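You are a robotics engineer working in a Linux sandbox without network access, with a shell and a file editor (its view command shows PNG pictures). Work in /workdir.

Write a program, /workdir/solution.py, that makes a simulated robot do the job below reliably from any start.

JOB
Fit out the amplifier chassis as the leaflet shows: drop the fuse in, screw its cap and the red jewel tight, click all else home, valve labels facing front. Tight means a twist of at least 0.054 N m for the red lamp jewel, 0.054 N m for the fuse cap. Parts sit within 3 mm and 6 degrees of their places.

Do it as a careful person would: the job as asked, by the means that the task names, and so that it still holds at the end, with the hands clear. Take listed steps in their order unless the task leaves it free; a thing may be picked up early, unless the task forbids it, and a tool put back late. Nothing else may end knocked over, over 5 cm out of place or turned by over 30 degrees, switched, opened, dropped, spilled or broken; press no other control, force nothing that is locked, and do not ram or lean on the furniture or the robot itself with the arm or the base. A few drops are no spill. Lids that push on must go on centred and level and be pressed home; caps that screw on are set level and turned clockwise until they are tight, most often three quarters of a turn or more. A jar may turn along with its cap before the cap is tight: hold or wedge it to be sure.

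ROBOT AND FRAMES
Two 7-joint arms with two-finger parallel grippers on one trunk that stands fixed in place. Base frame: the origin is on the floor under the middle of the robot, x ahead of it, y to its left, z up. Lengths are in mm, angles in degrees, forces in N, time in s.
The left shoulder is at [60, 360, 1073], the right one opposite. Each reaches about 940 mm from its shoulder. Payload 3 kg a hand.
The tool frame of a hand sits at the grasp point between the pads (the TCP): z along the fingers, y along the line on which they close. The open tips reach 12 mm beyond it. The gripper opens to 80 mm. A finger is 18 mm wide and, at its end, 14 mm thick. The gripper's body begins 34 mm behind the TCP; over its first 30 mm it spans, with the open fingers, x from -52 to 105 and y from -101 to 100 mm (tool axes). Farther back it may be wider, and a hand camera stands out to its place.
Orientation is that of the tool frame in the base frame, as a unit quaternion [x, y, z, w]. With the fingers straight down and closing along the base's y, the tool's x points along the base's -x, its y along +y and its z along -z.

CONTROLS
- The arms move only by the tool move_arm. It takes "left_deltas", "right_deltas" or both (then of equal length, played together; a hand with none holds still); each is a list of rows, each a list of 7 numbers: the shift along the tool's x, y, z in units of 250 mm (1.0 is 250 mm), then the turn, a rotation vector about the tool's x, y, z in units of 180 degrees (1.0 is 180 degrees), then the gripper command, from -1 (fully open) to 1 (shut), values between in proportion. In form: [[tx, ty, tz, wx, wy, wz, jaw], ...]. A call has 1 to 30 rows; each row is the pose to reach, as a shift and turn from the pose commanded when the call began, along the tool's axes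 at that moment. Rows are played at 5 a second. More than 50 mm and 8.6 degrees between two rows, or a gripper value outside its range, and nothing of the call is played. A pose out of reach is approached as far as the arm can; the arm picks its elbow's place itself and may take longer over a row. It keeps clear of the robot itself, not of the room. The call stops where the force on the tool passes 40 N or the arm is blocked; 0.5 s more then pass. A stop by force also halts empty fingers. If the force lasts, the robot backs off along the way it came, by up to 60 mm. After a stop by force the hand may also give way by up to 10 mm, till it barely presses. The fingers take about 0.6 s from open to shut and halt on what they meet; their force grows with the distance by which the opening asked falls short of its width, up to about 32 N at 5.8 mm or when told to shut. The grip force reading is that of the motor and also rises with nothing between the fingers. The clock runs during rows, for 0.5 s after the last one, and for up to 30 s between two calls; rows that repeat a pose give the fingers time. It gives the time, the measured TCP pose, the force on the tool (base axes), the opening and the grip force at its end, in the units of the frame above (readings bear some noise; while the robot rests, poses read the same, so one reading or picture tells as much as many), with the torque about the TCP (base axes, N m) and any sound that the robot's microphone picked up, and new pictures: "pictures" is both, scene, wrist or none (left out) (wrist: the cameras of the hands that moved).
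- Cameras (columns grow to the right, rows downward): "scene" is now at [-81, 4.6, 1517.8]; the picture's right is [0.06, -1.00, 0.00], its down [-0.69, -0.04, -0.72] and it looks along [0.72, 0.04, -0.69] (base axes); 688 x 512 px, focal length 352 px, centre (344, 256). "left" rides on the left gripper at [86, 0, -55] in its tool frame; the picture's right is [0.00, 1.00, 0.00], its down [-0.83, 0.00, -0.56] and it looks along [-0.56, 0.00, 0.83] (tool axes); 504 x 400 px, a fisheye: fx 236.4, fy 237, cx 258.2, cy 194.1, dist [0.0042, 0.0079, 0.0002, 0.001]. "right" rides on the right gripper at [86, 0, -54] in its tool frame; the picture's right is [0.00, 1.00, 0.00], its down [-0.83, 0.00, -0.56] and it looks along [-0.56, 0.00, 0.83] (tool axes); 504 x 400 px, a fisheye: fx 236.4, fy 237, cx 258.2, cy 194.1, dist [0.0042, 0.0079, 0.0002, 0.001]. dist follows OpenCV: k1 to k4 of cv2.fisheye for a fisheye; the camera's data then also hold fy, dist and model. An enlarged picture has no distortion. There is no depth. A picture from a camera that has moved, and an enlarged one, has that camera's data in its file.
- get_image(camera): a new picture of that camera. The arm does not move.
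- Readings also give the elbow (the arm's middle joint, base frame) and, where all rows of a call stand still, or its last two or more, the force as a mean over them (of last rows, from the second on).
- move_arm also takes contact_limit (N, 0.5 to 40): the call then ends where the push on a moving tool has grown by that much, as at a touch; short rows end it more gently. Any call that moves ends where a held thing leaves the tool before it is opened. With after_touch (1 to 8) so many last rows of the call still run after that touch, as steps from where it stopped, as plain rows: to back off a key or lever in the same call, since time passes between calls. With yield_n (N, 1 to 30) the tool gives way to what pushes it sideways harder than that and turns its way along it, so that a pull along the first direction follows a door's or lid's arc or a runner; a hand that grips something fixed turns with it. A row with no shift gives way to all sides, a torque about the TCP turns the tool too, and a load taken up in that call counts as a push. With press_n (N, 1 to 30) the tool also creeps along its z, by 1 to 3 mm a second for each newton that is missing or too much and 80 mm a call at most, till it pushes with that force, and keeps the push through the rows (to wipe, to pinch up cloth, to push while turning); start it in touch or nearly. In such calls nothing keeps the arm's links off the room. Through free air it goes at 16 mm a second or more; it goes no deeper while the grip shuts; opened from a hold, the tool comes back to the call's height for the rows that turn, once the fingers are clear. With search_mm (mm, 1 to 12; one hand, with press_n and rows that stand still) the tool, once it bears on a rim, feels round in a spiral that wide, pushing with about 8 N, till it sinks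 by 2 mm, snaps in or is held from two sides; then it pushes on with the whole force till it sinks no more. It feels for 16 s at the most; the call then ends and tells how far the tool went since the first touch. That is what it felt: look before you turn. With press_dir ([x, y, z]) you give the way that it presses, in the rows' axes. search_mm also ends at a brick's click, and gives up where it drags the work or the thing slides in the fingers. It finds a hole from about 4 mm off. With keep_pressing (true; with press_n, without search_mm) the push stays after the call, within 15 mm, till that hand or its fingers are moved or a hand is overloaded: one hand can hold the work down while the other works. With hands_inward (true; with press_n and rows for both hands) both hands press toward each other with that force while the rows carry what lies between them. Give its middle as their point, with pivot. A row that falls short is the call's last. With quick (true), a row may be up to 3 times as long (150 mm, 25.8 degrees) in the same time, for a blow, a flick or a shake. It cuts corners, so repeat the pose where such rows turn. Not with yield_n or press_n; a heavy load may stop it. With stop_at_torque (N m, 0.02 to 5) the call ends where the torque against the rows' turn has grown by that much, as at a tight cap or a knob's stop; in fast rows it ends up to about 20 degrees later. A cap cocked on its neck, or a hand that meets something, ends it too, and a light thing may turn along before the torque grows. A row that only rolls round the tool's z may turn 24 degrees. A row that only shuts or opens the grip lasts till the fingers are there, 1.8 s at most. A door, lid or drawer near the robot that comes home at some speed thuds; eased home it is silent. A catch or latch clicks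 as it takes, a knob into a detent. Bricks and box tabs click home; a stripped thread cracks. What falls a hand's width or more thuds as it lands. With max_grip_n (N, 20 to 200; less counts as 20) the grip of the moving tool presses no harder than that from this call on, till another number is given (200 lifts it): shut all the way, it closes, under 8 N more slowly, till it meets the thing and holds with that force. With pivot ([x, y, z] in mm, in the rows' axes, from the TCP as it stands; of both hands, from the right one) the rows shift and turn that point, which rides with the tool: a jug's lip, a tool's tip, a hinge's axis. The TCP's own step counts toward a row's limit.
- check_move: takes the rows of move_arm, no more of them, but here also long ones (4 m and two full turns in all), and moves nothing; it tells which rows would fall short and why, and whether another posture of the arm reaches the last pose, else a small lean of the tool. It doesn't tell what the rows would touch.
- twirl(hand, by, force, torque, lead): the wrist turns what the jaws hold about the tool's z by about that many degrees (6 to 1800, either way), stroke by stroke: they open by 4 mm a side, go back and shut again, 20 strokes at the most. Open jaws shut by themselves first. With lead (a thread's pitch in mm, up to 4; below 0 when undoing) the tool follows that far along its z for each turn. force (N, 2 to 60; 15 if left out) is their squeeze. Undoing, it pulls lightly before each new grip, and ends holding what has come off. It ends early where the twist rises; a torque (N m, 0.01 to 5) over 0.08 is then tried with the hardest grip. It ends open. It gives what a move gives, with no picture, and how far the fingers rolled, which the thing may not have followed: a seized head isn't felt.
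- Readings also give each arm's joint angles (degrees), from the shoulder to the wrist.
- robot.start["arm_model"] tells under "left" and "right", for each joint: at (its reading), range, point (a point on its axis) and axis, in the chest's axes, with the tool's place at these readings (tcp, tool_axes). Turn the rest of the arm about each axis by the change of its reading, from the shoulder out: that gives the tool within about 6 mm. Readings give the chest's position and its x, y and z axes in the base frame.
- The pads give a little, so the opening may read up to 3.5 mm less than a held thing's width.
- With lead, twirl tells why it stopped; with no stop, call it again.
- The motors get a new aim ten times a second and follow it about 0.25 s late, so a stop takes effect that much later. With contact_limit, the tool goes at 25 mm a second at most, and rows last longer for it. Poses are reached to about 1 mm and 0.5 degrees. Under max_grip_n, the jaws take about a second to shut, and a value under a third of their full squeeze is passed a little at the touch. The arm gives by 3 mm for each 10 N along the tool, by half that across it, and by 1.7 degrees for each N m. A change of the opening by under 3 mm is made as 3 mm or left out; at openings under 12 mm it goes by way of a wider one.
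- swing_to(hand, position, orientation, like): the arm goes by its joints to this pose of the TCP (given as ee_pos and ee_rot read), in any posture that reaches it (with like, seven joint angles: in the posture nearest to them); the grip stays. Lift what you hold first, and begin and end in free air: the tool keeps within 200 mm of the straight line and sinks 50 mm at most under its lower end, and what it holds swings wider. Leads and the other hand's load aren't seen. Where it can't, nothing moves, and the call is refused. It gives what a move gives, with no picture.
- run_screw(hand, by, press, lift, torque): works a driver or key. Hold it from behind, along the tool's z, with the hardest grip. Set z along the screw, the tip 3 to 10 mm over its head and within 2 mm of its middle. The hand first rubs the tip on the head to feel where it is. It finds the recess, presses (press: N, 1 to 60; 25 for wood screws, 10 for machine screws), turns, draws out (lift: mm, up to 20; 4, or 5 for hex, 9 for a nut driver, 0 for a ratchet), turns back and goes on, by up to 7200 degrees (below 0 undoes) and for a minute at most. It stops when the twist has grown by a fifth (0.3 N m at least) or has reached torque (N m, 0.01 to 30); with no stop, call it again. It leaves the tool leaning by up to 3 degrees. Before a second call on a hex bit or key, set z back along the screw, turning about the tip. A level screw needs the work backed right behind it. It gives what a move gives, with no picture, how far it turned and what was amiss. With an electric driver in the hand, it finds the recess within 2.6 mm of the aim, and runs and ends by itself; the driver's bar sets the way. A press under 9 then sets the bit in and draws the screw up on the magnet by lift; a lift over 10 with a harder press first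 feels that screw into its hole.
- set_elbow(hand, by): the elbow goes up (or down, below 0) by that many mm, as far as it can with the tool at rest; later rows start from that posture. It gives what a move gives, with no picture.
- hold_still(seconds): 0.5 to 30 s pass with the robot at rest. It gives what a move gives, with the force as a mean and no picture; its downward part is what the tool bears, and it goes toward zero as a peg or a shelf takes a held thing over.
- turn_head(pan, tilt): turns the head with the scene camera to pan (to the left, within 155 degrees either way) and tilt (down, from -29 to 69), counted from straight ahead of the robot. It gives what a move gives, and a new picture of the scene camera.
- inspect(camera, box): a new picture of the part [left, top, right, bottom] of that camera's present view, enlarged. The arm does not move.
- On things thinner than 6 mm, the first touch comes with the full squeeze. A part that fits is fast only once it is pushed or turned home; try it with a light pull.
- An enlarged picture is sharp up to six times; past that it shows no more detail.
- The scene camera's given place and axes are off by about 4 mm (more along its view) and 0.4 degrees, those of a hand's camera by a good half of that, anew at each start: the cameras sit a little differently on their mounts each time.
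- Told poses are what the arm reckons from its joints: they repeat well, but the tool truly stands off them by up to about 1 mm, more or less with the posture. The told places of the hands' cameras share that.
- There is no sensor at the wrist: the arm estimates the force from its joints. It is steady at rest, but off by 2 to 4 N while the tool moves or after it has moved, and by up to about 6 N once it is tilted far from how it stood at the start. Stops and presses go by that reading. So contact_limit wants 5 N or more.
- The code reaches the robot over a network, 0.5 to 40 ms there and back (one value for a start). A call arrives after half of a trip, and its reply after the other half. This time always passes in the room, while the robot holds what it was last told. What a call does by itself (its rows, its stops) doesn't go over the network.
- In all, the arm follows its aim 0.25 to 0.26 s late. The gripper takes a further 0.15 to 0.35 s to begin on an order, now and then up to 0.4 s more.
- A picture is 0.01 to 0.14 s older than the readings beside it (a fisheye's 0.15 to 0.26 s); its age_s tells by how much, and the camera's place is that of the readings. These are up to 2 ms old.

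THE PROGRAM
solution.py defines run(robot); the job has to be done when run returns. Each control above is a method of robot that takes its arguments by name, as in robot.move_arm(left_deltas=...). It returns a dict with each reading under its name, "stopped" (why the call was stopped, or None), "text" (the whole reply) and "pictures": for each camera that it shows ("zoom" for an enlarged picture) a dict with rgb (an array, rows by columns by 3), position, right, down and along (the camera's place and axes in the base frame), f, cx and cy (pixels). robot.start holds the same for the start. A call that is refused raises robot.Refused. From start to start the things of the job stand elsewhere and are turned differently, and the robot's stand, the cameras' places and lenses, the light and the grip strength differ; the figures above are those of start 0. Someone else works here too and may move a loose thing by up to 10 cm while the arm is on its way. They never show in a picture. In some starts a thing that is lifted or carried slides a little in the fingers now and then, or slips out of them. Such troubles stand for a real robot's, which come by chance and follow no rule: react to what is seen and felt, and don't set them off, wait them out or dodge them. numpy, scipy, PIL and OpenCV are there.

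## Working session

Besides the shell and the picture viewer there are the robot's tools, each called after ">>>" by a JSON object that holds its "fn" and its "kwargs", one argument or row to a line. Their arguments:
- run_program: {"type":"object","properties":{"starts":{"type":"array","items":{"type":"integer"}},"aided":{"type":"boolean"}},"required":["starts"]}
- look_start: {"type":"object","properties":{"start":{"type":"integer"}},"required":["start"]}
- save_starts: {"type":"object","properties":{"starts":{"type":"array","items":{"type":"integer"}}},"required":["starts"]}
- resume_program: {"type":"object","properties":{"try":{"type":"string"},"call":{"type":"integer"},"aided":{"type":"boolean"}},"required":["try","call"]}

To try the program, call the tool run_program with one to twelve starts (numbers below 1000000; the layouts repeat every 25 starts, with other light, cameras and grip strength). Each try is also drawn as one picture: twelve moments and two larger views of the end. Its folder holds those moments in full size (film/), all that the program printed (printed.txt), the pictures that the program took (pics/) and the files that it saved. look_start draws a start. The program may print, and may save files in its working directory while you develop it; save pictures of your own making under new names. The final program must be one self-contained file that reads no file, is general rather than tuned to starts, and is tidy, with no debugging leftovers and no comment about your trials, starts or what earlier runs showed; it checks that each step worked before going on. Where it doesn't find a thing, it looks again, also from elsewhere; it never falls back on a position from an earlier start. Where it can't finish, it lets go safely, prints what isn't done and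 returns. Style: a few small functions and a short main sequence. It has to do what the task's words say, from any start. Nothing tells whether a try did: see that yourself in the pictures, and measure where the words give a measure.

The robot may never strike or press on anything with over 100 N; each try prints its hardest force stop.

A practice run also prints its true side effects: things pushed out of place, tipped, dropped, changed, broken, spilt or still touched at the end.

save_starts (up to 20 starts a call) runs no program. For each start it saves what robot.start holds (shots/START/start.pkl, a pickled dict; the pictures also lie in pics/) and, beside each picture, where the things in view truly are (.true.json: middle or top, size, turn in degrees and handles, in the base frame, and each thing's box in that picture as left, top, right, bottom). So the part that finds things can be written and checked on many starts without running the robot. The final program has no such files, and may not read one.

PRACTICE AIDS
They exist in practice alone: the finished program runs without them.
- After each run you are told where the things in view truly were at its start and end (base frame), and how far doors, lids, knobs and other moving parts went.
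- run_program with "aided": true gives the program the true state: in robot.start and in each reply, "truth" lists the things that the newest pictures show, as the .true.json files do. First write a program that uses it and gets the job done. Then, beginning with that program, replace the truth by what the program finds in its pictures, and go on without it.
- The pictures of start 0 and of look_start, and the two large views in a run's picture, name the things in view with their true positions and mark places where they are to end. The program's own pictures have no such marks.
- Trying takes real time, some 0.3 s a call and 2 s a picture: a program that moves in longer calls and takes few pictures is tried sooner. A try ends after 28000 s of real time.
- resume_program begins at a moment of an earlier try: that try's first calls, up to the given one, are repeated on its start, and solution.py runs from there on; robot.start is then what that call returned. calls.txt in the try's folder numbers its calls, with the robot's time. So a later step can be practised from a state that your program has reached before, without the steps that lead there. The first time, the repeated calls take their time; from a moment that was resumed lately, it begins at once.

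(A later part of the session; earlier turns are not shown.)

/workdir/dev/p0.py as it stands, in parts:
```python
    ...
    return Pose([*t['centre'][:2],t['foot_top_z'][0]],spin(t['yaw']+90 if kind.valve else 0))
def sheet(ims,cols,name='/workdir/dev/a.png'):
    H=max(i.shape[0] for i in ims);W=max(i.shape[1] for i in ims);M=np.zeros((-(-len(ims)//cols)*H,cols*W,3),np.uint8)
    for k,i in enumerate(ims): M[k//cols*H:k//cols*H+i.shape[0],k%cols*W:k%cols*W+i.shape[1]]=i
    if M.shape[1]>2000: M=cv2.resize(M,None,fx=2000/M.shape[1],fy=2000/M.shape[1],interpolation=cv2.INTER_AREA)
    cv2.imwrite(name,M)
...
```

>>> {"fn": "run_program", "kwargs": {
  "starts": [100,101,102,104,105,107,108,110,111,113,116,117]
}}

```text
start 100: the program ran to its end; ended at 1456 s after 897 calls; force stops 2, the hardest at 40 N; side effects: none; picture: runs/042_start100/film.png
truly, at the start (base frame, mm): small valve middle [686.0, 626.0, 776.0], turned -91.0 degrees; small valve middle [685.0, 564.0, 776.0], turned -91.0 degrees; small valve middle [684.0, 502.0, 776.0], turned -91.0 degrees; black based valve middle [771.0, 624.0, 802.0], turned -91.0 degrees; black based valve middle [770.0, 562.0, 802.0], turned -91.0 degrees; rectifier valve middle [769.0, 500.0, 808.0], turned -91.0 degrees; screening can middle [748.0, -51.0, 776.0], turned -90.0 degrees; screening can middle [748.0, -115.0, 776.0], turned -90.0 degrees; screening can middle [748.0, -179.0, 776.0], turned -90.0 degrees; blue smoothing capacitor middle [815.0, -75.0, 777.0], turned -90.0 degrees; blue smoothing capacitor middle [815.0, -155.0, 777.0], turned -90.0 degrees; amplifier knob middle [796.0, -242.0, 748.0], turned 106.0 degrees; amplifier knob middle [700.0, -93.0, 754.0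], turned -90.0 degrees; red lamp jewel middle [652.0, -119.0, 758.0], turned -90.0 degrees; fuse cap middle [700.0, -145.0, 758.0], turned -90.0 degrees; chassis parts tray middle [740.0, -115.0, 749.0], turned -90.0 degrees
truly, at the end (base frame, mm): small valve middle [849.0, 389.0, 824.0], turned -89.0 degrees; small valve middle [851.0, 324.0, 824.0], turned -88.0 degrees; small valve middle [853.0, 259.0, 824.0], turned -88.0 degrees; black based valve middle [925.0, 305.0, 850.0], turned -88.0 degrees; black based valve middle [927.0, 233.0, 850.0], turned -88.0 degrees; rectifier valve middle [930.0, 158.0, 856.0], turned -88.0 degrees; screening can middle [853.0, 259.0, 827.0], turned -104.0 degrees; screening can middle [851.0, 324.0, 827.0], turned -89.0 degrees; screening can middle [849.0, 389.0, 827.0], turned -89.0 degrees; blue smoothing capacitor middle [855.0, 182.0, 827.0], turned -121.0 degrees; blue smoothing capacitor middle [853.0, 111.0, 827.0], turned -120.0 degrees; amplifier knob middle [790.0, 355.0, 806.0], turned 28.0 degrees; amplifier knob middle [792.0, 288.0, 806.0], turned -89.0 degrees; red lamp jewel middle [793.0, 135.0, 810.0], turned -85.0 degrees; fuse cap middle [802.0, 52.0, 819.0], turned -86.0 degrees; hand microphone middle [484.0, 669.0, 774.0], turned 94.0 degrees
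Trouble: the blue smoothing capacitor is not where it was

start 101: the program ran to its end; ended at 1286 s after 805 calls; force stops 3, the hardest at 40 N; side effects: none; picture: runs/042_start101/film.png
truly, at the start (base frame, mm): cartridge fuse middle [619.0, -176.0, 762.0], turned -91.0 degrees; small valve middle [641.0, 623.0, 776.0], turned -83.0 degrees; small valve middle [649.0, 562.0, 776.0], turned -83.0 degrees; small valve middle [656.0, 500.0, 776.0], turned -83.0 degrees; black based valve middle [726.0, 634.0, 802.0], turned -83.0 degrees; black based valve middle [733.0, 572.0, 802.0], turned -83.0 degrees; rectifier valve middle [741.0, 511.0, 808.0], turned -83.0 degrees; screening can middle [704.0, -49.0, 776.0], turned -91.0 degrees; screening can middle [703.0, -113.0, 776.0], turned -91.0 degrees; screening can middle [702.0, -177.0, 776.0], turned -91.0 degrees; blue smoothing capacitor middle [771.0, -74.0, 777.0], turned -91.0 degrees; blue smoothing capacitor middle [770.0, -154.0, 777.0], turned -91.0 degrees; amplifier knob middle [780.0, -240.0, 748.0], turned -117.0 degrees; amplifier knob middle [656.0, -91.0, 754.0], turned -91.0 degrees; red lamp jewel middle [607.0, -116.0, 758.0], turned -91.0 degrees; fuse cap middle [655.0, -143.0, 758.0], turned -91.0 degrees
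truly, at the end (base frame, mm): small valve middle [797.0, 387.0, 824.0], turned -87.0 degrees; small valve middle [799.0, 322.0, 824.0], turned -88.0 degrees; small valve middle [801.0, 257.0, 824.0], turned -88.0 degrees; black based valve middle [874.0, 303.0, 850.0], turned -89.0 degrees; black based valve middle [875.0, 231.0, 850.0], turned -89.0 degrees; rectifier valve middle [877.0, 155.0, 857.0], turned -91.0 degrees; screening can middle [801.0, 257.0, 827.0], turned -89.0 degrees; screening can middle [799.0, 322.0, 827.0], turned -89.0 degrees; screening can middle [797.0, 387.0, 827.0], turned -57.0 degrees; blue smoothing capacitor middle [803.0, 179.0, 827.0], turned -137.0 degrees; blue smoothing capacitor middle [801.0, 109.0, 827.0], turned -89.0 degrees; amplifier knob middle [738.0, 352.0, 806.0], turned 165.0 degrees; amplifier knob middle [740.0, 285.0, 806.0], turned -89.0 degrees; red lamp jewel middle [741.0, 132.0, 810.0], turned -89.0 degrees; fuse cap middle [750.0, 50.0, 819.0], turned -85.0 degrees; hand microphone middle [433.0, 670.0, 774.0], turned 94.0 degrees

start 102: the program ran to its end; ended at 1850 s after 1283 calls; force stops 0; side effects: none; picture: runs/042_start102/film.png
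truly, at the start (base frame, mm): cartridge fuse middle [652.0, -242.0, 762.0], turned -90.0 degrees; small valve middle [702.0, 571.0, 776.0], turned -90.0 degrees; small valve middle [701.0, 509.0, 776.0], turned -90.0 degrees; small valve middle [701.0, 447.0, 776.0], turned -90.0 degrees; black based valve middle [787.0, 571.0, 802.0], turned -90.0 degrees; black based valve middle [786.0, 509.0, 802.0], turned -90.0 degrees; rectifier valve middle [786.0, 447.0, 808.0], turned -90.0 degrees; screening can middle [735.0, -114.0, 776.0], turned -90.0 degrees; screening can middle [735.0, -178.0, 776.0], turned -90.0 degrees; screening can middle [735.0, -242.0, 776.0], turned -90.0 degrees; blue smoothing capacitor middle [802.0, -139.0, 777.0], turned -90.0 degrees; blue smoothing capacitor middle [802.0, -219.0, 777.0], turned -90.0 degrees; amplifier knob middle [642.0, -110.0, 754.0], turned -90.0 degrees; amplifier knob middle [687.0, -156.0, 754.0], turned -90.0 degrees; red lamp jewel middle [639.0, -182.0, 758.0], turned -90.0 degrees; fuse cap middle [687.0, -208.0, 758.0], turned -90.0 degrees
truly, at the end (base frame, mm): small valve middle [848.0, 338.0, 824.0], turned -88.0 degrees; small valve middle [849.0, 273.0, 824.0], turned -88.0 degrees; small valve middle [851.0, 208.0, 824.0], turned -87.0 degrees; black based valve middle [926.0, 182.0, 850.0], turned -89.0 degrees; black based valve middle [716.0, 532.0, 769.0], turned 106.0 degrees; rectifier valve middle [928.0, 106.0, 856.0], turned -87.0 degrees; screening can middle [851.0, 208.0, 827.0], turned -88.0 degrees; screening can middle [849.0, 273.0, 827.0], turned -89.0 degrees; screening can middle [847.0, 338.0, 827.0], turned -94.0 degrees; blue smoothing capacitor middle [853.0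, 130.0, 827.0], turned -57.0 degrees; blue smoothing capacitor middle [851.0, 60.0, 827.0], turned -88.0 degrees; amplifier knob middle [790.0, 236.0, 806.0], turned -89.0 degrees; amplifier knob middle [788.0, 303.0, 806.0], turned -89.0 degrees; red lamp jewel middle [792.0, 83.0, 810.0], turned -81.0 degrees; fuse cap middle [801.0, 0.0, 819.0], turned -87.0 degrees; hand microphone middle [484.0, 619.0, 774.0], turned 94.0 degrees
Trouble: the red lamp jewel is not where it was
Trouble: stopped in row 6 (right hand): the held thing left the tool; the commanded pose is now the measured one
Trouble: stopped in row 3 (left hand): the held thing left the tool; the commanded pose is now the measured one
Trouble: no black based valve is to be seen
Trouble: no black based valve is to be seen
Trouble: no black based valve is to be seen
Trouble: no black based valve is to be seen
Trouble: no black based valve is to be seen
Trouble: the black based valve is not where it was
Not done: the black based valve at (62, 82)

start 104: the program ran to its end; ended at 1546 s after 946 calls; force stops 4, the hardest at 40 N; side effects: none; picture: runs/042_start104/film.png
truly, at the start (base frame, mm): small valve middle [684.0, 578.0, 776.0], turned -93.0 degrees; small valve middle [681.0, 516.0, 776.0], turned -93.0 degrees; small valve middle [679.0, 454.0, 776.0], turned -93.0 degrees; black based valve middle [769.0, 574.0, 802.0], turned -93.0 degrees; black based valve middle [766.0, 512.0, 802.0], turned -93.0 degrees; rectifier valve middle [764.0, 450.0, 808.0], turned -93.0 degrees; screening can middle [743.0, -102.0, 776.0], turned -91.0 degrees; screening can middle [741.0, -166.0, 776.0], turned -91.0 degrees; screening can middle [740.0, -230.0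, 776.0], turned -91.0 degrees; blue smoothing capacitor middle [809.0, -128.0, 777.0], turned -91.0 degrees; blue smoothing capacitor middle [807.0, -208.0, 777.0], turned -91.0 degrees; amplifier knob middle [650.0, -96.0, 754.0], turned -91.0 degrees; amplifier knob middle [694.0, -143.0, 754.0], turned -91.0 degrees; red lamp jewel middle [645.0, -168.0, 758.0], turned -91.0 degrees; fuse cap middle [693.0, -195.0, 758.0], turned -91.0 degrees; chassis parts tray middle [733.0, -166.0, 749.0], turned -91.0 degrees
truly, at the end (base frame, mm): small valve middle [856.0, 340.0, 824.0], turned -90.0 degrees; small valve middle [854.0, 275.0, 824.0], turned -92.0 degrees; small valve middle [852.0, 210.0, 824.0], turned -92.0 degrees; black based valve middle [927.0, 252.0, 850.0], turned -92.0 degrees; black based valve middle [925.0, 180.0, 850.0], turned -94.0 degrees; rectifier valve middle [923.0, 104.0, 856.0], turned -91.0 degrees; screening can middle [852.0, 210.0, 827.0], turned -93.0 degrees; screening can middle [854.0, 275.0, 827.0], turned -93.0 degrees; screening can middle [856.0, 340.0, 827.0], turned -93.0 degrees; blue smoothing capacitor middle [850.0, 132.0, 827.0], turned -94.0 degrees; blue smoothing capacitor middle [844.0, 62.0, 827.0], turned -93.0 degrees; amplifier knob middle [793.0, 242.0, 806.0], turned -125.0 degrees; amplifier knob middle [795.0, 309.0, 806.0], turned -76.0 degrees; red lamp jewel middle [785.0, 89.0, 810.0], turned -84.0 degrees; fuse cap middle [790.0, 6.0, 819.0], turned -93.0 degrees; hand microphone middle [483.0, 620.0, 774.0], turned 94.0 degrees
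Trouble: the blue smoothing capacitor is not where it was

start 105: the program ran to its end; ended at 1602 s after 991 calls; force stops 2, the hardest at 40 N; side effects: none; picture: runs/042_start105/film.png
truly, at the start (base frame, mm): small valve middle [728.0, 590.0, 776.0], turned -92.0 degrees; small valve middle [726.0, 528.0, 776.0], turned -92.0 degrees; small valve middle [724.0, 466.0, 776.0], turned -92.0 degrees; black based valve middle [813.0, 587.0, 802.0], turned -92.0 degrees; black based valve middle [811.0, 525.0, 802.0], turned -92.0 degrees; rectifier valve middle [809.0, 463.0, 808.0], turned -92.0 degrees; screening can middle [776.0, -125.0, 776.0], turned -91.0 degrees; screening can middle [775.0, -189.0, 776.0], turned -91.0 degrees; screening can middle [773.0, -253.0, 776.0], turned -91.0 degrees; blue smoothing capacitor middle [842.0, -150.0, 777.0], turned -91.0 degrees; blue smoothing capacitor middle [841.0, -230.0, 777.0], turned -91.0 degrees; amplifier knob middle [683.0, -119.0, 754.0], turned -91.0 degrees; amplifier knob middle [727.0, -166.0, 754.0], turned -91.0 degrees; red lamp jewel middle [679.0, -191.0, 758.0], turned -91.0 degrees; fuse cap middle [726.0, -218.0, 758.0], turned -91.0 degrees; chassis parts tray middle [767.0, -189.0, 749.0], turned -91.0 degrees
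truly, at the end (base frame, mm): cartridge fuse middle [845.0, 10.0, 811.0], turned -99.0 degrees; small valve middle [908.0, 344.0, 824.0], turned -91.0 degrees; small valve middle [907.0, 279.0, 824.0], turned -90.0 degrees; small valve middle [905.0, 214.0, 824.0], turned -91.0 degrees; black based valve middle [980.0, 257.0, 850.0], turned -91.0 degrees; black based valve middle [979.0, 185.0, 850.0], turned -91.0 degrees; rectifier valve middle [978.0, 109.0, 856.0], turned -90.0 degrees; screening can middle [905.0, 214.0, 827.0], turned -125.0 degrees; screening can middle [907.0, 279.0, 827.0], turned -93.0 degrees; screening can middle [908.0, 344.0, 827.0], turned -93.0 degrees; blue smoothing capacitor middle [904.0, 136.0, 827.0], turned -92.0 degrees; blue smoothing capacitor middle [899.0, 66.0, 827.0], turned -92.0 degrees; amplifier knob middle [846.0, 245.0, 806.0], turned -92.0 degrees; amplifier knob middle [847.0, 312.0, 806.0], turned -61.0 degrees; red lamp jewel middle [840.0, 92.0, 810.0], turned -81.0 degrees; fuse cap middle [846.0, 9.0, 819.0], turned -88.0 degrees

start 107: the program ran to its end; ended at 1264 s after 791 calls; force stops 5, the hardest at 40 N; side effects: none; picture: runs/042_start107/film.png
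truly, at the start (base frame, mm): small valve middle [638.0, 635.0, 776.0], turned -86.0 degrees; small valve middle [643.0, 573.0, 776.0], turned -86.0 degrees; small valve middle [648.0, 511.0, 776.0], turned -86.0 degrees; black based valve middle [723.0, 641.0, 802.0], turned -86.0 degrees; black based valve middle [728.0, 579.0, 802.0], turned -86.0 degrees; rectifier valve middle [732.0, 517.0, 808.0], turned -86.0 degrees; screening can middle [702.0, -61.0, 776.0], turned -90.0 degrees; screening can middle [701.0, -125.0, 776.0], turned -90.0 degrees; screening can middle [701.0, -189.0, 776.0], turned -90.0 degrees; blue smoothing capacitor middle [769.0, -85.0, 777.0], turned -90.0 degrees; blue smoothing capacitor middle [768.0, -165.0, 777.0], turned -90.0 degrees; amplifier knob middle [609.0, -56.0, 754.0], turned -90.0 degrees; amplifier knob middle [654.0, -103.0, 754.0], turned -90.0 degrees; red lamp jewel middle [605.0, -128.0, 758.0], turned -90.0 degrees; fuse cap middle [653.0, -155.0, 758.0], turned -90.0 degrees; chassis parts tray middle [693.0, -125.0, 749.0], turned -90.0 degrees
truly, at the end (base frame, mm): small valve middle [801.0, 388.0, 824.0], turned -89.0 degrees; small valve middle [802.0, 323.0, 824.0], turned -91.0 degrees; small valve middle [803.0, 258.0, 824.0], turned -90.0 degrees; black based valve middle [876.0, 303.0, 850.0], turned -89.0 degrees; black based valve middle [877.0, 231.0, 850.0], turned -89.0 degrees; rectifier valve middle [878.0, 155.0, 857.0], turned -90.0 degrees; screening can middle [802.0, 258.0, 827.0], turned -91.0 degrees; screening can middle [801.0, 323.0, 827.0], turned -90.0 degrees; screening can middle [800.0, 388.0, 827.0], turned -74.0 degrees; blue smoothing capacitor middle [803.0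, 180.0, 827.0], turned -90.0 degrees; blue smoothing capacitor middle [800.0, 110.0, 827.0], turned -90.0 degrees; amplifier knob middle [742.0, 287.0, 806.0], turned -90.0 degrees; amplifier knob middle [741.0, 354.0, 806.0], turned -91.0 degrees; red lamp jewel middle [741.0, 134.0, 810.0], turned -85.0 degrees; fuse cap middle [749.0, 51.0, 819.0], turned -88.0 degrees; hand microphone middle [433.0, 670.0, 774.0], turned 94.0 degrees

start 108: the program ran to its end; ended at 1279 s after 788 calls; force stops 0; side effects: none; picture: runs/042_start108/film.png
truly, at the start (base frame, mm): small valve middle [653.0, 588.0, 776.0], turned -92.0 degrees; small valve middle [652.0, 526.0, 776.0], turned -92.0 degrees; small valve middle [650.0, 464.0, 776.0], turned -92.0 degrees; black based valve middle [738.0, 586.0, 802.0], turned -92.0 degrees; black based valve middle [737.0, 524.0, 802.0], turned -92.0 degrees; rectifier valve middle [735.0, 462.0, 808.0], turned -92.0 degrees; screening can middle [683.0, -100.0, 776.0], turned -94.0 degrees; screening can middle [679.0, -164.0, 776.0], turned -94.0 degrees; screening can middle [675.0, -227.0, 776.0], turned -94.0 degrees; blue smoothing capacitor middle [748.0, -128.0, 777.0], turned -94.0 degrees; blue smoothing capacitor middle [743.0, -208.0, 777.0], turned -94.0 degrees; amplifier knob middle [590.0, -90.0, 754.0], turned -94.0 degrees; amplifier knob middle [632.0, -139.0, 754.0], turned -94.0 degrees; red lamp jewel middle [583.0, -161.0, 758.0], turned -94.0 degrees; fuse cap middle [629.0, -190.0, 758.0], turned -94.0 degrees; chassis parts tray middle [671.0, -163.0, 749.0], turned -94.0 degrees
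truly, at the end (base frame, mm): small valve middle [800.0, 343.0, 824.0], turned -87.0 degrees; small valve middle [801.0, 278.0, 824.0], turned -89.0 degrees; small valve middle [803.0, 213.0, 824.0], turned -88.0 degrees; black based valve middle [876.0, 258.0, 850.0], turned -89.0 degrees; black based valve middle [878.0, 186.0, 850.0], turned -88.0 degrees; rectifier valve middle [879.0, 111.0, 856.0], turned -88.0 degrees; screening can middle [803.0, 213.0, 827.0], turned -75.0 degrees; screening can middle [801.0, 278.0, 827.0], turned -76.0 degrees; screening can middle [800.0, 343.0, 827.0], turned -61.0 degrees; blue smoothing capacitor middle [805.0, 135.0, 827.0], turned -108.0 degrees; blue smoothing capacitor middle [802.0, 65.0, 827.0], turned -92.0 degrees; amplifier knob middle [742.0, 241.0, 806.0], turned -93.0 degrees; amplifier knob middle [741.0, 308.0, 806.0], turned -39.0 degrees; red lamp jewel middle [743.0, 88.0, 810.0], turned -94.0 degrees; fuse cap middle [752.0, 6.0, 819.0], turned -90.0 degrees; hand microphone middle [433.0, 620.0, 774.0], turned 94.0 degrees
Trouble: the amplifier knob is not where it was

start 110: the program ran to its end; ended at 1240 s after 774 calls; force stops 1, the hardest at 42 N; side effects: none; picture: runs/042_start110/film.png
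truly, at the start (base frame, mm): cartridge fuse middle [630.0, -191.0, 762.0], turned -90.0 degrees; small valve middle [642.0, 612.0, 776.0], turned -89.0 degrees; small valve middle [643.0, 550.0, 776.0], turned -89.0 degrees; small valve middle [645.0, 488.0, 776.0], turned -89.0 degrees; black based valve middle [727.0, 614.0, 802.0], turned -89.0 degrees; black based valve middle [728.0, 552.0, 802.0], turned -89.0 degrees; rectifier valve middle [730.0, 490.0, 808.0], turned -89.0 degrees; screening can middle [713.0, -63.0, 776.0], turned -90.0 degrees; screening can middle [713.0, -127.0, 776.0], turned -90.0 degrees; screening can middle [713.0, -191.0, 776.0], turned -90.0 degrees; blue smoothing capacitor middle [780.0, -87.0, 777.0], turned -90.0 degrees; blue smoothing capacitor middle [780.0, -167.0, 777.0], turned -90.0 degrees; amplifier knob middle [620.0, -59.0, 754.0], turned -90.0 degrees; amplifier knob middle [665.0, -105.0, 754.0], turned -90.0 degrees; red lamp jewel middle [617.0, -131.0, 758.0], turned -90.0 degrees; fuse cap middle [665.0, -157.0, 758.0], turned -90.0 degrees
truly, at the end (base frame, mm): cartridge fuse middle [751.0, 52.0, 811.0], turned -96.0 degrees; small valve middle [801.0, 389.0, 824.0], turned -91.0 degrees; small valve middle [802.0, 324.0, 824.0], turned -90.0 degrees; small valve middle [804.0, 259.0, 824.0], turned -89.0 degrees; black based valve middle [877.0, 304.0, 850.0], turned -89.0 degrees; black based valve middle [878.0, 232.0, 850.0], turned -89.0 degrees; rectifier valve middle [880.0, 156.0, 856.0], turned -89.0 degrees; screening can middle [804.0, 259.0, 827.0], turned -89.0 degrees; screening can middle [802.0, 324.0, 827.0], turned -57.0 degrees; screening can middle [801.0, 389.0, 827.0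], turned -41.0 degrees; blue smoothing capacitor middle [805.0, 181.0, 827.0], turned -73.0 degrees; blue smoothing capacitor middle [803.0, 111.0, 827.0], turned -89.0 degrees; amplifier knob middle [743.0, 288.0, 806.0], turned -89.0 degrees; amplifier knob middle [742.0, 355.0, 806.0], turned -89.0 degrees; red lamp jewel middle [743.0, 135.0, 810.0], turned -88.0 degrees; fuse cap middle [752.0, 52.0, 819.0], turned -83.0 degrees

start 111: the program ran to its end; ended at 1267 s after 790 calls; force stops 2, the hardest at 43 N; side effects: none; picture: runs/042_start111/film.png
truly, at the start (base frame, mm): small valve middle [666.0, 567.0, 776.0], turned -94.0 degrees; small valve middle [662.0, 505.0, 776.0], turned -94.0 degrees; small valve middle [658.0, 443.0, 776.0], turned -94.0 degrees; black based valve middle [751.0, 562.0, 802.0], turned -94.0 degrees; black based valve middle [747.0, 500.0, 802.0], turned -94.0 degrees; rectifier valve middle [743.0, 438.0, 808.0], turned -94.0 degrees; screening can middle [683.0, -109.0, 776.0], turned -92.0 degrees; screening can middle [681.0, -172.0, 776.0], turned -92.0 degrees; screening can middle [679.0, -236.0, 776.0], turned -92.0 degrees; blue smoothing capacitor middle [749.0, -135.0, 777.0], turned -92.0 degrees; blue smoothing capacitor middle [747.0, -215.0, 777.0], turned -92.0 degrees; amplifier knob middle [590.0, -101.0, 754.0], turned -92.0 degrees; amplifier knob middle [634.0, -149.0, 754.0], turned -92.0 degrees; red lamp jewel middle [585.0, -173.0, 758.0], turned -92.0 degrees; fuse cap middle [632.0, -201.0, 758.0], turned -92.0 degrees; chassis parts tray middle [673.0, -172.0, 749.0], turned -92.0 degrees
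truly, at the end (base frame, mm): small valve middle [796.0, 339.0, 824.0], turned -89.0 degrees; small valve middle [798.0, 274.0, 824.0], turned -89.0 degrees; small valve middle [800.0, 209.0, 824.0], turned -87.0 degrees; black based valve middle [872.0, 255.0, 850.0], turned -88.0 degrees; black based valve middle [875.0, 183.0, 850.0], turned -88.0 degrees; rectifier valve middle [877.0, 107.0, 856.0], turned -88.0 degrees; screening can middle [800.0, 209.0, 827.0], turned -73.0 degrees; screening can middle [798.0, 274.0, 827.0], turned -90.0 degrees; screening can middle [795.0, 339.0, 827.0], turned -90.0 degrees; blue smoothing capacitor middle [802.0, 131.0, 827.0], turned -73.0 degrees; blue smoothing capacitor middle [800.0, 61.0, 827.0], turned -90.0 degrees; amplifier knob middle [739.0, 237.0, 806.0], turned -90.0 degrees; amplifier knob middle [737.0, 304.0, 806.0], turned -90.0 degrees; red lamp jewel middle [740.0, 84.0, 810.0], turned -90.0 degrees; fuse cap middle [750.0, 1.0, 819.0], turned -88.0 degrees; hand microphone middle [433.0, 620.0, 774.0], turned 94.0 degrees

start 113: the program ran to its end; ended at 1343 s after 836 calls; force stops 0; side effects: none; picture: runs/042_start113/film.png
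truly, at the start (base frame, mm): cartridge fuse middle [599.0, -230.0, 762.0], turned -91.0 degrees; small valve middle [652.0, 587.0, 776.0], turned -100.0 degrees; small valve middle [641.0, 526.0, 776.0], turned -100.0 degrees; small valve middle [630.0, 465.0, 776.0], turned -100.0 degrees; black based valve middle [736.0, 572.0, 802.0], turned -100.0 degrees; black based valve middle [725.0, 511.0, 802.0], turned -100.0 degrees; rectifier valve middle [714.0, 450.0, 808.0], turned -100.0 degrees; screening can middle [684.0, -103.0, 776.0], turned -91.0 degrees; screening can middle [683.0, -167.0, 776.0], turned -91.0 degrees; screening can middle [682.0, -231.0, 776.0], turned -91.0 degrees; blue smoothing capacitor middle [751.0, -128.0, 777.0], turned -91.0 degrees; blue smoothing capacitor middle [749.0, -208.0, 777.0], turned -91.0 degrees; amplifier knob middle [591.0, -97.0, 754.0], turned -91.0 degrees; amplifier knob middle [636.0, -144.0, 754.0], turned -91.0 degrees; red lamp jewel middle [587.0, -169.0, 758.0], turned -91.0 degrees; fuse cap middle [635.0, -196.0, 758.0], turned -91.0 degrees
truly, at the end (base frame, mm): cartridge fuse middle [741.0, 5.0, 811.0], turned -99.0 degrees; small valve middle [807.0, 338.0, 824.0], turned -91.0 degrees; small valve middle [805.0, 273.0, 824.0], turned -89.0 degrees; small valve middle [803.0, 208.0, 824.0], turned -91.0 degrees; black based valve middle [879.0, 250.0, 850.0], turned -91.0 degrees; black based valve middle [877.0, 178.0, 850.0], turned -91.0 degrees; rectifier valve middle [874.0, 102.0, 856.0], turned -91.0 degrees; screening can middle [803.0, 208.0, 827.0], turned -76.0 degrees; screening can middle [805.0, 273.0, 827.0], turned -93.0 degrees; screening can middle [807.0, 338.0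, 827.0], turned -92.0 degrees; blue smoothing capacitor middle [801.0, 131.0, 827.0], turned -76.0 degrees; blue smoothing capacitor middle [795.0, 61.0, 827.0], turned -92.0 degrees; amplifier knob middle [744.0, 240.0, 806.0], turned -42.0 degrees; amplifier knob middle [746.0, 307.0, 806.0], turned -92.0 degrees; red lamp jewel middle [737.0, 87.0, 810.0], turned -92.0 degrees; fuse cap middle [742.0, 4.0, 819.0], turned -92.0 degrees
Trouble: the amplifier knob is not where it was

start 116: the program ran to its end; ended at 1636 s after 1015 calls; force stops 3, the hardest at 41 N; side effects: none; picture: runs/042_start116/film.png
truly, at the start (base frame, mm): small valve middle [741.0, 571.0, 776.0], turned -95.0 degrees; small valve middle [736.0, 509.0, 776.0], turned -95.0 degrees; small valve middle [731.0, 447.0, 776.0], turned -95.0 degrees; black based valve middle [826.0, 564.0, 802.0], turned -95.0 degrees; black based valve middle [821.0, 502.0, 802.0], turned -95.0 degrees; rectifier valve middle [816.0, 440.0, 808.0], turned -95.0 degrees; screening can middle [802.0, -109.0, 776.0], turned -92.0 degrees; screening can middle [800.0, -173.0, 776.0], turned -92.0 degrees; screening can middle [797.0, -237.0, 776.0], turned -92.0 degrees; blue smoothing capacitor middle [868.0, -135.0, 777.0], turned -92.0 degrees; blue smoothing capacitor middle [865.0, -215.0, 777.0], turned -92.0 degrees; amplifier knob middle [710.0, -101.0, 754.0], turned -92.0 degrees; amplifier knob middle [753.0, -149.0, 754.0], turned -92.0 degrees; red lamp jewel middle [704.0, -173.0, 758.0], turned -92.0 degrees; fuse cap middle [751.0, -201.0, 758.0], turned -92.0 degrees; chassis parts tray middle [792.0, -172.0, 749.0], turned -92.0 degrees
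truly, at the end (base frame, mm): small valve middle [908.0, 342.0, 824.0], turned -90.0 degrees; small valve middle [907.0, 278.0, 824.0], turned -91.0 degrees; small valve middle [906.0, 213.0, 824.0], turned -92.0 degrees; black based valve middle [981.0, 255.0, 850.0], turned -90.0 degrees; black based valve middle [980.0, 183.0, 850.0], turned -90.0 degrees; rectifier valve middle [979.0, 107.0, 857.0], turned -90.0 degrees; screening can middle [906.0, 212.0, 827.0], turned -160.0 degrees; screening can middle [907.0, 277.0, 827.0], turned -94.0 degrees; screening can middle [908.0, 342.0, 827.0], turned -94.0 degrees; blue smoothing capacitor middle [905.0, 135.0, 827.0], turned -93.0 degrees; blue smoothing capacitor middle [900.0, 65.0, 827.0], turned -93.0 degrees; amplifier knob middle [847.0, 243.0, 806.0], turned -93.0 degrees; amplifier knob middle [848.0, 310.0, 806.0], turned -76.0 degrees; red lamp jewel middle [841.0, 90.0, 810.0], turned -95.0 degrees; fuse cap middle [847.0, 7.0, 819.0], turned -93.0 degrees; hand microphone middle [533.0, 620.0, 774.0], turned 94.0 degrees

start 117: the program ran to its end; ended at 2242 s after 1508 calls; force stops 7, the hardest at 40 N; side effects: none; picture: runs/042_start117/film.png
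truly, at the start (base frame, mm): small valve middle [741.0, 579.0, 776.0], turned -94.0 degrees; small valve middle [736.0, 517.0, 776.0], turned -94.0 degrees; small valve middle [731.0, 455.0, 776.0], turned -94.0 degrees; black based valve middle [826.0, 572.0, 802.0], turned -94.0 degrees; black based valve middle [821.0, 511.0, 802.0], turned -94.0 degrees; rectifier valve middle [816.0, 449.0, 808.0], turned -94.0 degrees; screening can middle [819.0, -108.0, 776.0], turned -89.0 degrees; screening can middle [820.0, -172.0, 776.0], turned -89.0 degrees; screening can middle [821.0, -236.0, 776.0], turned -89.0 degrees; blue smoothing capacitor middle [887.0, -132.0, 777.0], turned -89.0 degrees; blue smoothing capacitor middle [888.0, -212.0, 777.0], turned -89.0 degrees; amplifier knob middle [726.0, -105.0, 754.0], turned -89.0 degrees; amplifier knob middle [772.0, -151.0, 754.0], turned -89.0 degrees; red lamp jewel middle [724.0, -177.0, 758.0], turned -89.0 degrees; fuse cap middle [772.0, -203.0, 758.0], turned -89.0 degrees; chassis parts tray middle [812.0, -172.0, 749.0], turned -89.0 degrees
truly, at the end (base frame, mm): small valve middle [894.0, 339.0, 824.0], turned -91.0 degrees; small valve middle [895.0, 274.0, 824.0], turned -90.0 degrees; small valve middle [895.0, 209.0, 824.0], turned -91.0 degrees; black based valve middle [969.0, 254.0, 850.0], turned -90.0 degrees; black based valve middle [969.0, 182.0, 850.0], turned -90.0 degrees; rectifier valve middle [969.0, 106.0, 856.0], turned -90.0 degrees; screening can middle [895.0, 209.0, 827.0], turned -137.0 degrees; screening can middle [895.0, 274.0, 827.0], turned -90.0 degrees; screening can middle [894.0, 339.0, 827.0], turned -89.0 degrees; blue smoothing capacitor middle [886.0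, -135.0, 777.0], turned -89.0 degrees; blue smoothing capacitor middle [888.0, -211.0, 777.0], turned -89.0 degrees; amplifier knob middle [835.0, 239.0, 806.0], turned -121.0 degrees; amplifier knob middle [835.0, 306.0, 806.0], turned -89.0 degrees; red lamp jewel middle [832.0, 86.0, 810.0], turned -85.0 degrees; fuse cap middle [840.0, 3.0, 819.0], turned -85.0 degrees; hand microphone middle [533.0, 620.0, 774.0], turned 94.0 degrees
Trouble: the right hand falls short of its goal
Trouble: the right hand falls short of its goal
Trouble: the right hand falls short of its goal
Trouble: the right hand falls short of its goal
Trouble: the right hand falls short of its goal
Trouble: the right hand falls short of its goal
Trouble: the right hand falls short of its goal
Trouble: the right hand falls short of its goal
Trouble: the right hand falls short of its goal
Trouble: the right hand falls short of its goal
Trouble: the right hand falls short of its goal
Trouble: the right hand falls short of its goal
Not done: the blue smoothing capacitor at (-12, -40)
Not done: the blue smoothing capacitor at (-16, -110)
```

View /workdir/runs/042_start102/film.png

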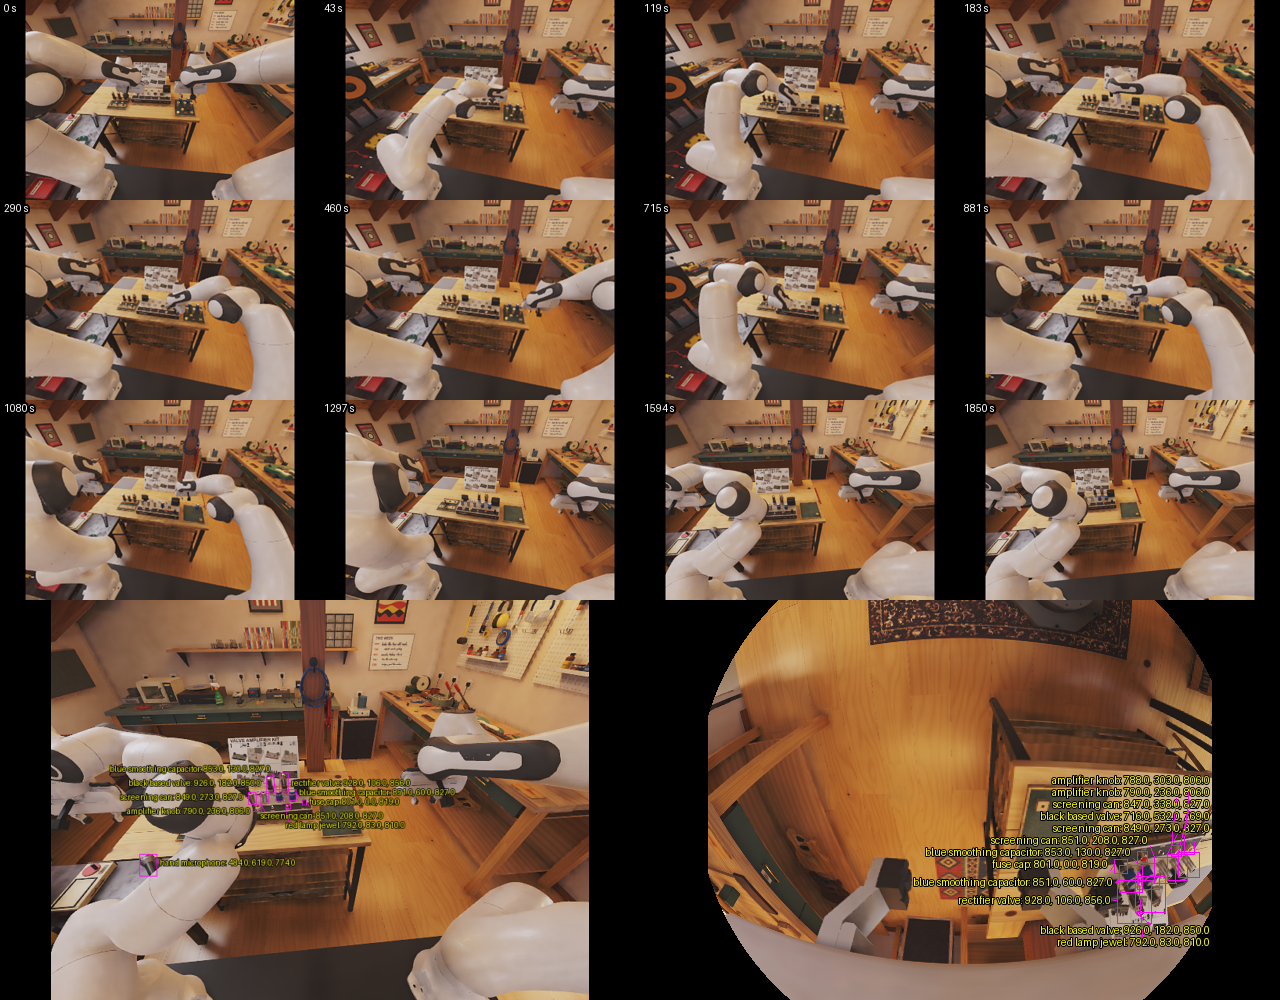

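```bash
cd /workdir; ls runs/042_start102 runs/042_start102/film; ls runs/042_start102/pics | grep png | tr '\n' ' ' | cut -c1-4000; cat runs/042_start102/printed.txt | head -20
```

```text
runs/042_start102:
calls.txt
film
film.png
pics
printed.txt
solution.py

runs/042_start102/film:
00_0s.png
01_43s.png
02_119s.png
03_183s.png
04_290s.png
05_460s.png
06_715s.png
07_881s.png
08_1080s.png
09_1297s.png
10_1594s.png
11_1850s.png
000_left.png 000_right.png 000_scene.png 001_left.png 003_right.png 011_scene.png 012_zoom.png 019_zoom.png 035_zoom.png 055_zoom.png 071_zoom.png 090_zoom.png 1001_zoom.png 1005_zoom.png 1015_zoom.png 1018_zoom.png 1023_zoom.png 1027_zoom.png 1032_zoom.png 1035_zoom.png 1042_scene.png 1043_zoom.png 1048_zoom.png 104_zoom.png 1052_zoom.png 1053_zoom.png 1054_zoom.png 1055_zoom.png 1056_zoom.png 1057_zoom.png 1058_zoom.png 1059_zoom.png 1060_zoom.png 1061_zoom.png 1062_zoom.png 1063_zoom.png 1064_zoom.png 1068_zoom.png 1072_zoom.png 1082_zoom.png 1086_zoom.png 1090_zoom.png 1094_zoom.png 1098_zoom.png 1102_zoom.png 1109_scene.png 1110_zoom.png 1114_zoom.png 1119_zoom.png 1120_zoom.png 1121_zoom.png 1122_zoom.png 1123_zoom.png 1124_zoom.png 1125_zoom.png 1126_zoom.png 1127_zoom.png 1128_zoom.png 1129_zoom.png 1130_zoom.png 1131_zoom.png 1135_zoom.png 1139_zoom.png 1147_zoom.png 1151_zoom.png 1156_zoom.png 1160_zoom.png 1165_zoom.png 1169_zoom.png 1175_scene.png 1176_zoom.png 1177_scene.png 1178_zoom.png 1183_zoom.png 1188_zoom.png 1189_zoom.png 1190_zoom.png 1191_zoom.png 1192_zoom.png 1193_zoom.png 1194_zoom.png 1195_zoom.png 1196_zoom.png 1202_zoom.png 1215_zoom.png 121_zoom.png 1228_zoom.png 1241_zoom.png 1255_zoom.png 1268_zoom.png 126_zoom.png 1282_zoom.png 1297_zoom.png 130_zoom.png 1310_zoom.png 1323_zoom.png 1336_zoom.png 135_zoom.png 147_zoom.png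 151_zoom.png 156_zoom.png 161_scene.png 162_zoom.png 166_zoom.png 172_zoom.png 173_zoom.png 174_zoom.png 175_zoom.png 176_zoom.png 177_zoom.png 178_zoom.png 179_zoom.png 180_zoom.png 186_zoom.png 200_zoom.png 201_zoom.png 208_zoom.png 210_zoom.png 222_zoom.png 223_zoom.png 231_zoom.png 277_zoom.png 282_zoom.png 289_scene.png 290_zoom.png 295_zoom.png 300_zoom.png 301_zoom.png 302_zoom.png 303_zoom.png 304_zoom.png 305_zoom.png 306_zoom.png 307_zoom.png 308_zoom.png 314_zoom.png 327_zoom.png 328_zoom.png 335_zoom.png 387_zoom.png 397_zoom.png 409_zoom.png 410_zoom.png 420_zoom.png 427_zoom.png 439_zoom.png 440_zoom.png 450_zoom.png 453_zoom.png 463_zoom.png 464_zoom.png 469_zoom.png 472_zoom.png 479_zoom.png 490_zoom.png 491_zoom.png 498_zoom.png 501_zoom.png 506_zoom.png 519_zoom.png 520_zoom.png 525_zoom.png 528_zoom.png 535_zoom.png 549_zoom.png 550_zoom.png 559_zoom.png 568_zoom.png 579_zoom.png 596_zoom.png 608_zoom.png 609_zoom.png 619_zoom.png 628_zoom.png 643_scene.png 644_zoom.png 649_zoom.png 654_zoom.png 655_zoom.png 656_zoom.png 657_zoom.png 658_zoom.png 659_zoom.png 660_zoom.png 661_zoom.png 662_zoom.png 669_zoom.png 681_zoom.png 682_zoom.png 692_zoom.png 702_zoom.png 714_zoom.png 715_zoom.png 724_zoom.png 732_zoom.png 746_zoom.png 747_zoom.png 756_zoom.png 764_zoom.png 779_zoom.png 780_zoom.png 787_zoom.png 790_zoom.png 797_zoom.png 814_scene.png 815_zoom.png 820_zoom.png 825_zoom.png 826_zoom.png 827_zoom.png 828_zoom.png 829_zoom.png 830_zoom.png 831_zoom.png 832_zoom.png 833_zoom.png 834_zoom.png 835_zoom.png 836_zoom.png 837_zoom.png 839_zoom.png 843_zoom.png 851_zoom.png 855_zoom.png 860_zoom.png 864_zoom.png 868_zoom.png 872_zoom.png 877_zoom.png 889_zoom.png 890_zoom.png 897_zoom.png 900_zoom.png 910_scene.png 911_zoom.png 916_zoom.png 921_zoom.png 922_zoom.png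 923_zoom.png 924_zoom.png 925_zoom.png 926_zoom.png 927_zoom.png 928_zoom.png 929_zoom.png 930_zoom.png 931_zoom.png 932_zoom.png 933_zoom.png 935_zoom.png 939_zoom.png 949_zoom.png 953_zoom.png 957_zoom.png 961_zoom.png 965_zoom.png 968_zoom.png 976_scene.png 977_zoom.png 980_zoom.png 985_zoom.png 986_zoom.png 987_zoom.png 988_zoom.png 989_zoom.png 990_zoom.png 991_zoom.png 992_zoom.png 993_zoom.png 994_zoom.png 995_zoom.png 996_zoom.png 997_zoom.png 
Trouble: the red lamp jewel is not where it was
Trouble: stopped in row 6 (right hand): the held thing left the tool; the commanded pose is now the measured one
Trouble: stopped in row 3 (left hand): the held thing left the tool; the commanded pose is now the measured one
Trouble: no black based valve is to be seen
Trouble: no black based valve is to be seen
Trouble: no black based valve is to be seen
Trouble: no black based valve is to be seen
Trouble: no black based valve is to be seen
Trouble: the black based valve is not where it was
Not done: the black based valve at (62, 82)
```

```bash
cd /workdir; sed -n '615,645p;785,815p' runs/042_start102/calls.txt | tr '\n' ';' | sed 's/ s / /g'; cat > dev/m2.py <<'E'
import sys,cv2,numpy as np,glob
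run=sys.argv[1];S=int(sys.argv[2]);cols=int(sys.argv[3]);ims=[]
for n in sys.argv[4:]:
    f=glob.glob(f'{run}/pics/{int(n):03d}_*.png')[0];im=cv2.imread(f);s=S/max(im.shape[:2]);im=cv2.resize(im,None,fx=s,fy=s,interpolation=cv2.INTER_AREA)
    im=(255*(im/255.)**.8).astype(np.uint8);cv2.putText(im,n,(3,16),0,.6,(0,255,255),2);ims.append(im)
M=np.zeros((-(-len(ims)//cols)*S,cols*S,3),np.uint8)
for k,i in enumerate(ims): M[k//cols*S:k//cols*S+i.shape[0],k%cols*S:k%cols*S+i.shape[1]]=i
cv2.imwrite('/workdir/dev/a.png',M)
E
python3 dev/m2.py runs/042_start102 480 4 628 656 669 797 831 832 864 872
```

```text
615 1004.0 inspect;616 1004.9 move_arm;617 1007.0 move_arm;618 1008.1 move_arm;619 1009.2 move_arm;620 1010.7 move_arm;621 1012.0 move_arm;622 1013.0 move_arm;623 1015.5 move_arm;624 1018.3 move_arm;625 1019.4 move_arm;626 1020.5 move_arm;627 1020.5 inspect;628 1020.6 inspect;629 1022.3 move_arm;630 1023.4 move_arm;631 1024.5 move_arm;632 1025.6 move_arm;633 1030.3 move_arm;634 1032.9 move_arm;635 1035.0 move_arm;636 1036.5 move_arm;637 1036.5 inspect;638 1038.6 move_arm;639 1040.5 move_arm;640 1041.6 move_arm;641 1042.8 move_arm;642 1044.5 move_arm;643 1046.2 move_arm;644 1047.3 move_arm;645 1048.4 move_arm;785 1213.8 move_arm;786 1213.8 inspect;787 1216.3 move_arm;788 1218.7 move_arm;789 1219.8 move_arm;790 1221.5 move_arm;791 1223.4 move_arm;792 1224.9 move_arm;793 1226.0 move_arm;794 1226.0 inspect;795 1227.9 move_arm;796 1229.0 move_arm;797 1230.2 move_arm;798 1230.2 inspect;799 1231.9 move_arm;800 1233.4 move_arm;801 1234.5 move_arm;802 1235.6 move_arm;803 1235.6 inspect;804 1237.7 move_arm;805 1238.8 move_arm;806 1240.0 move_arm;807 1240.0 inspect;808 1241.7 move_arm;809 1243.2 move_arm;810 1244.3 move_arm;811 1244.3 inspect;812 1246.2 move_arm;813 1247.3 move_arm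;814 1248.5 move_arm;815 1248.5 inspect;
```

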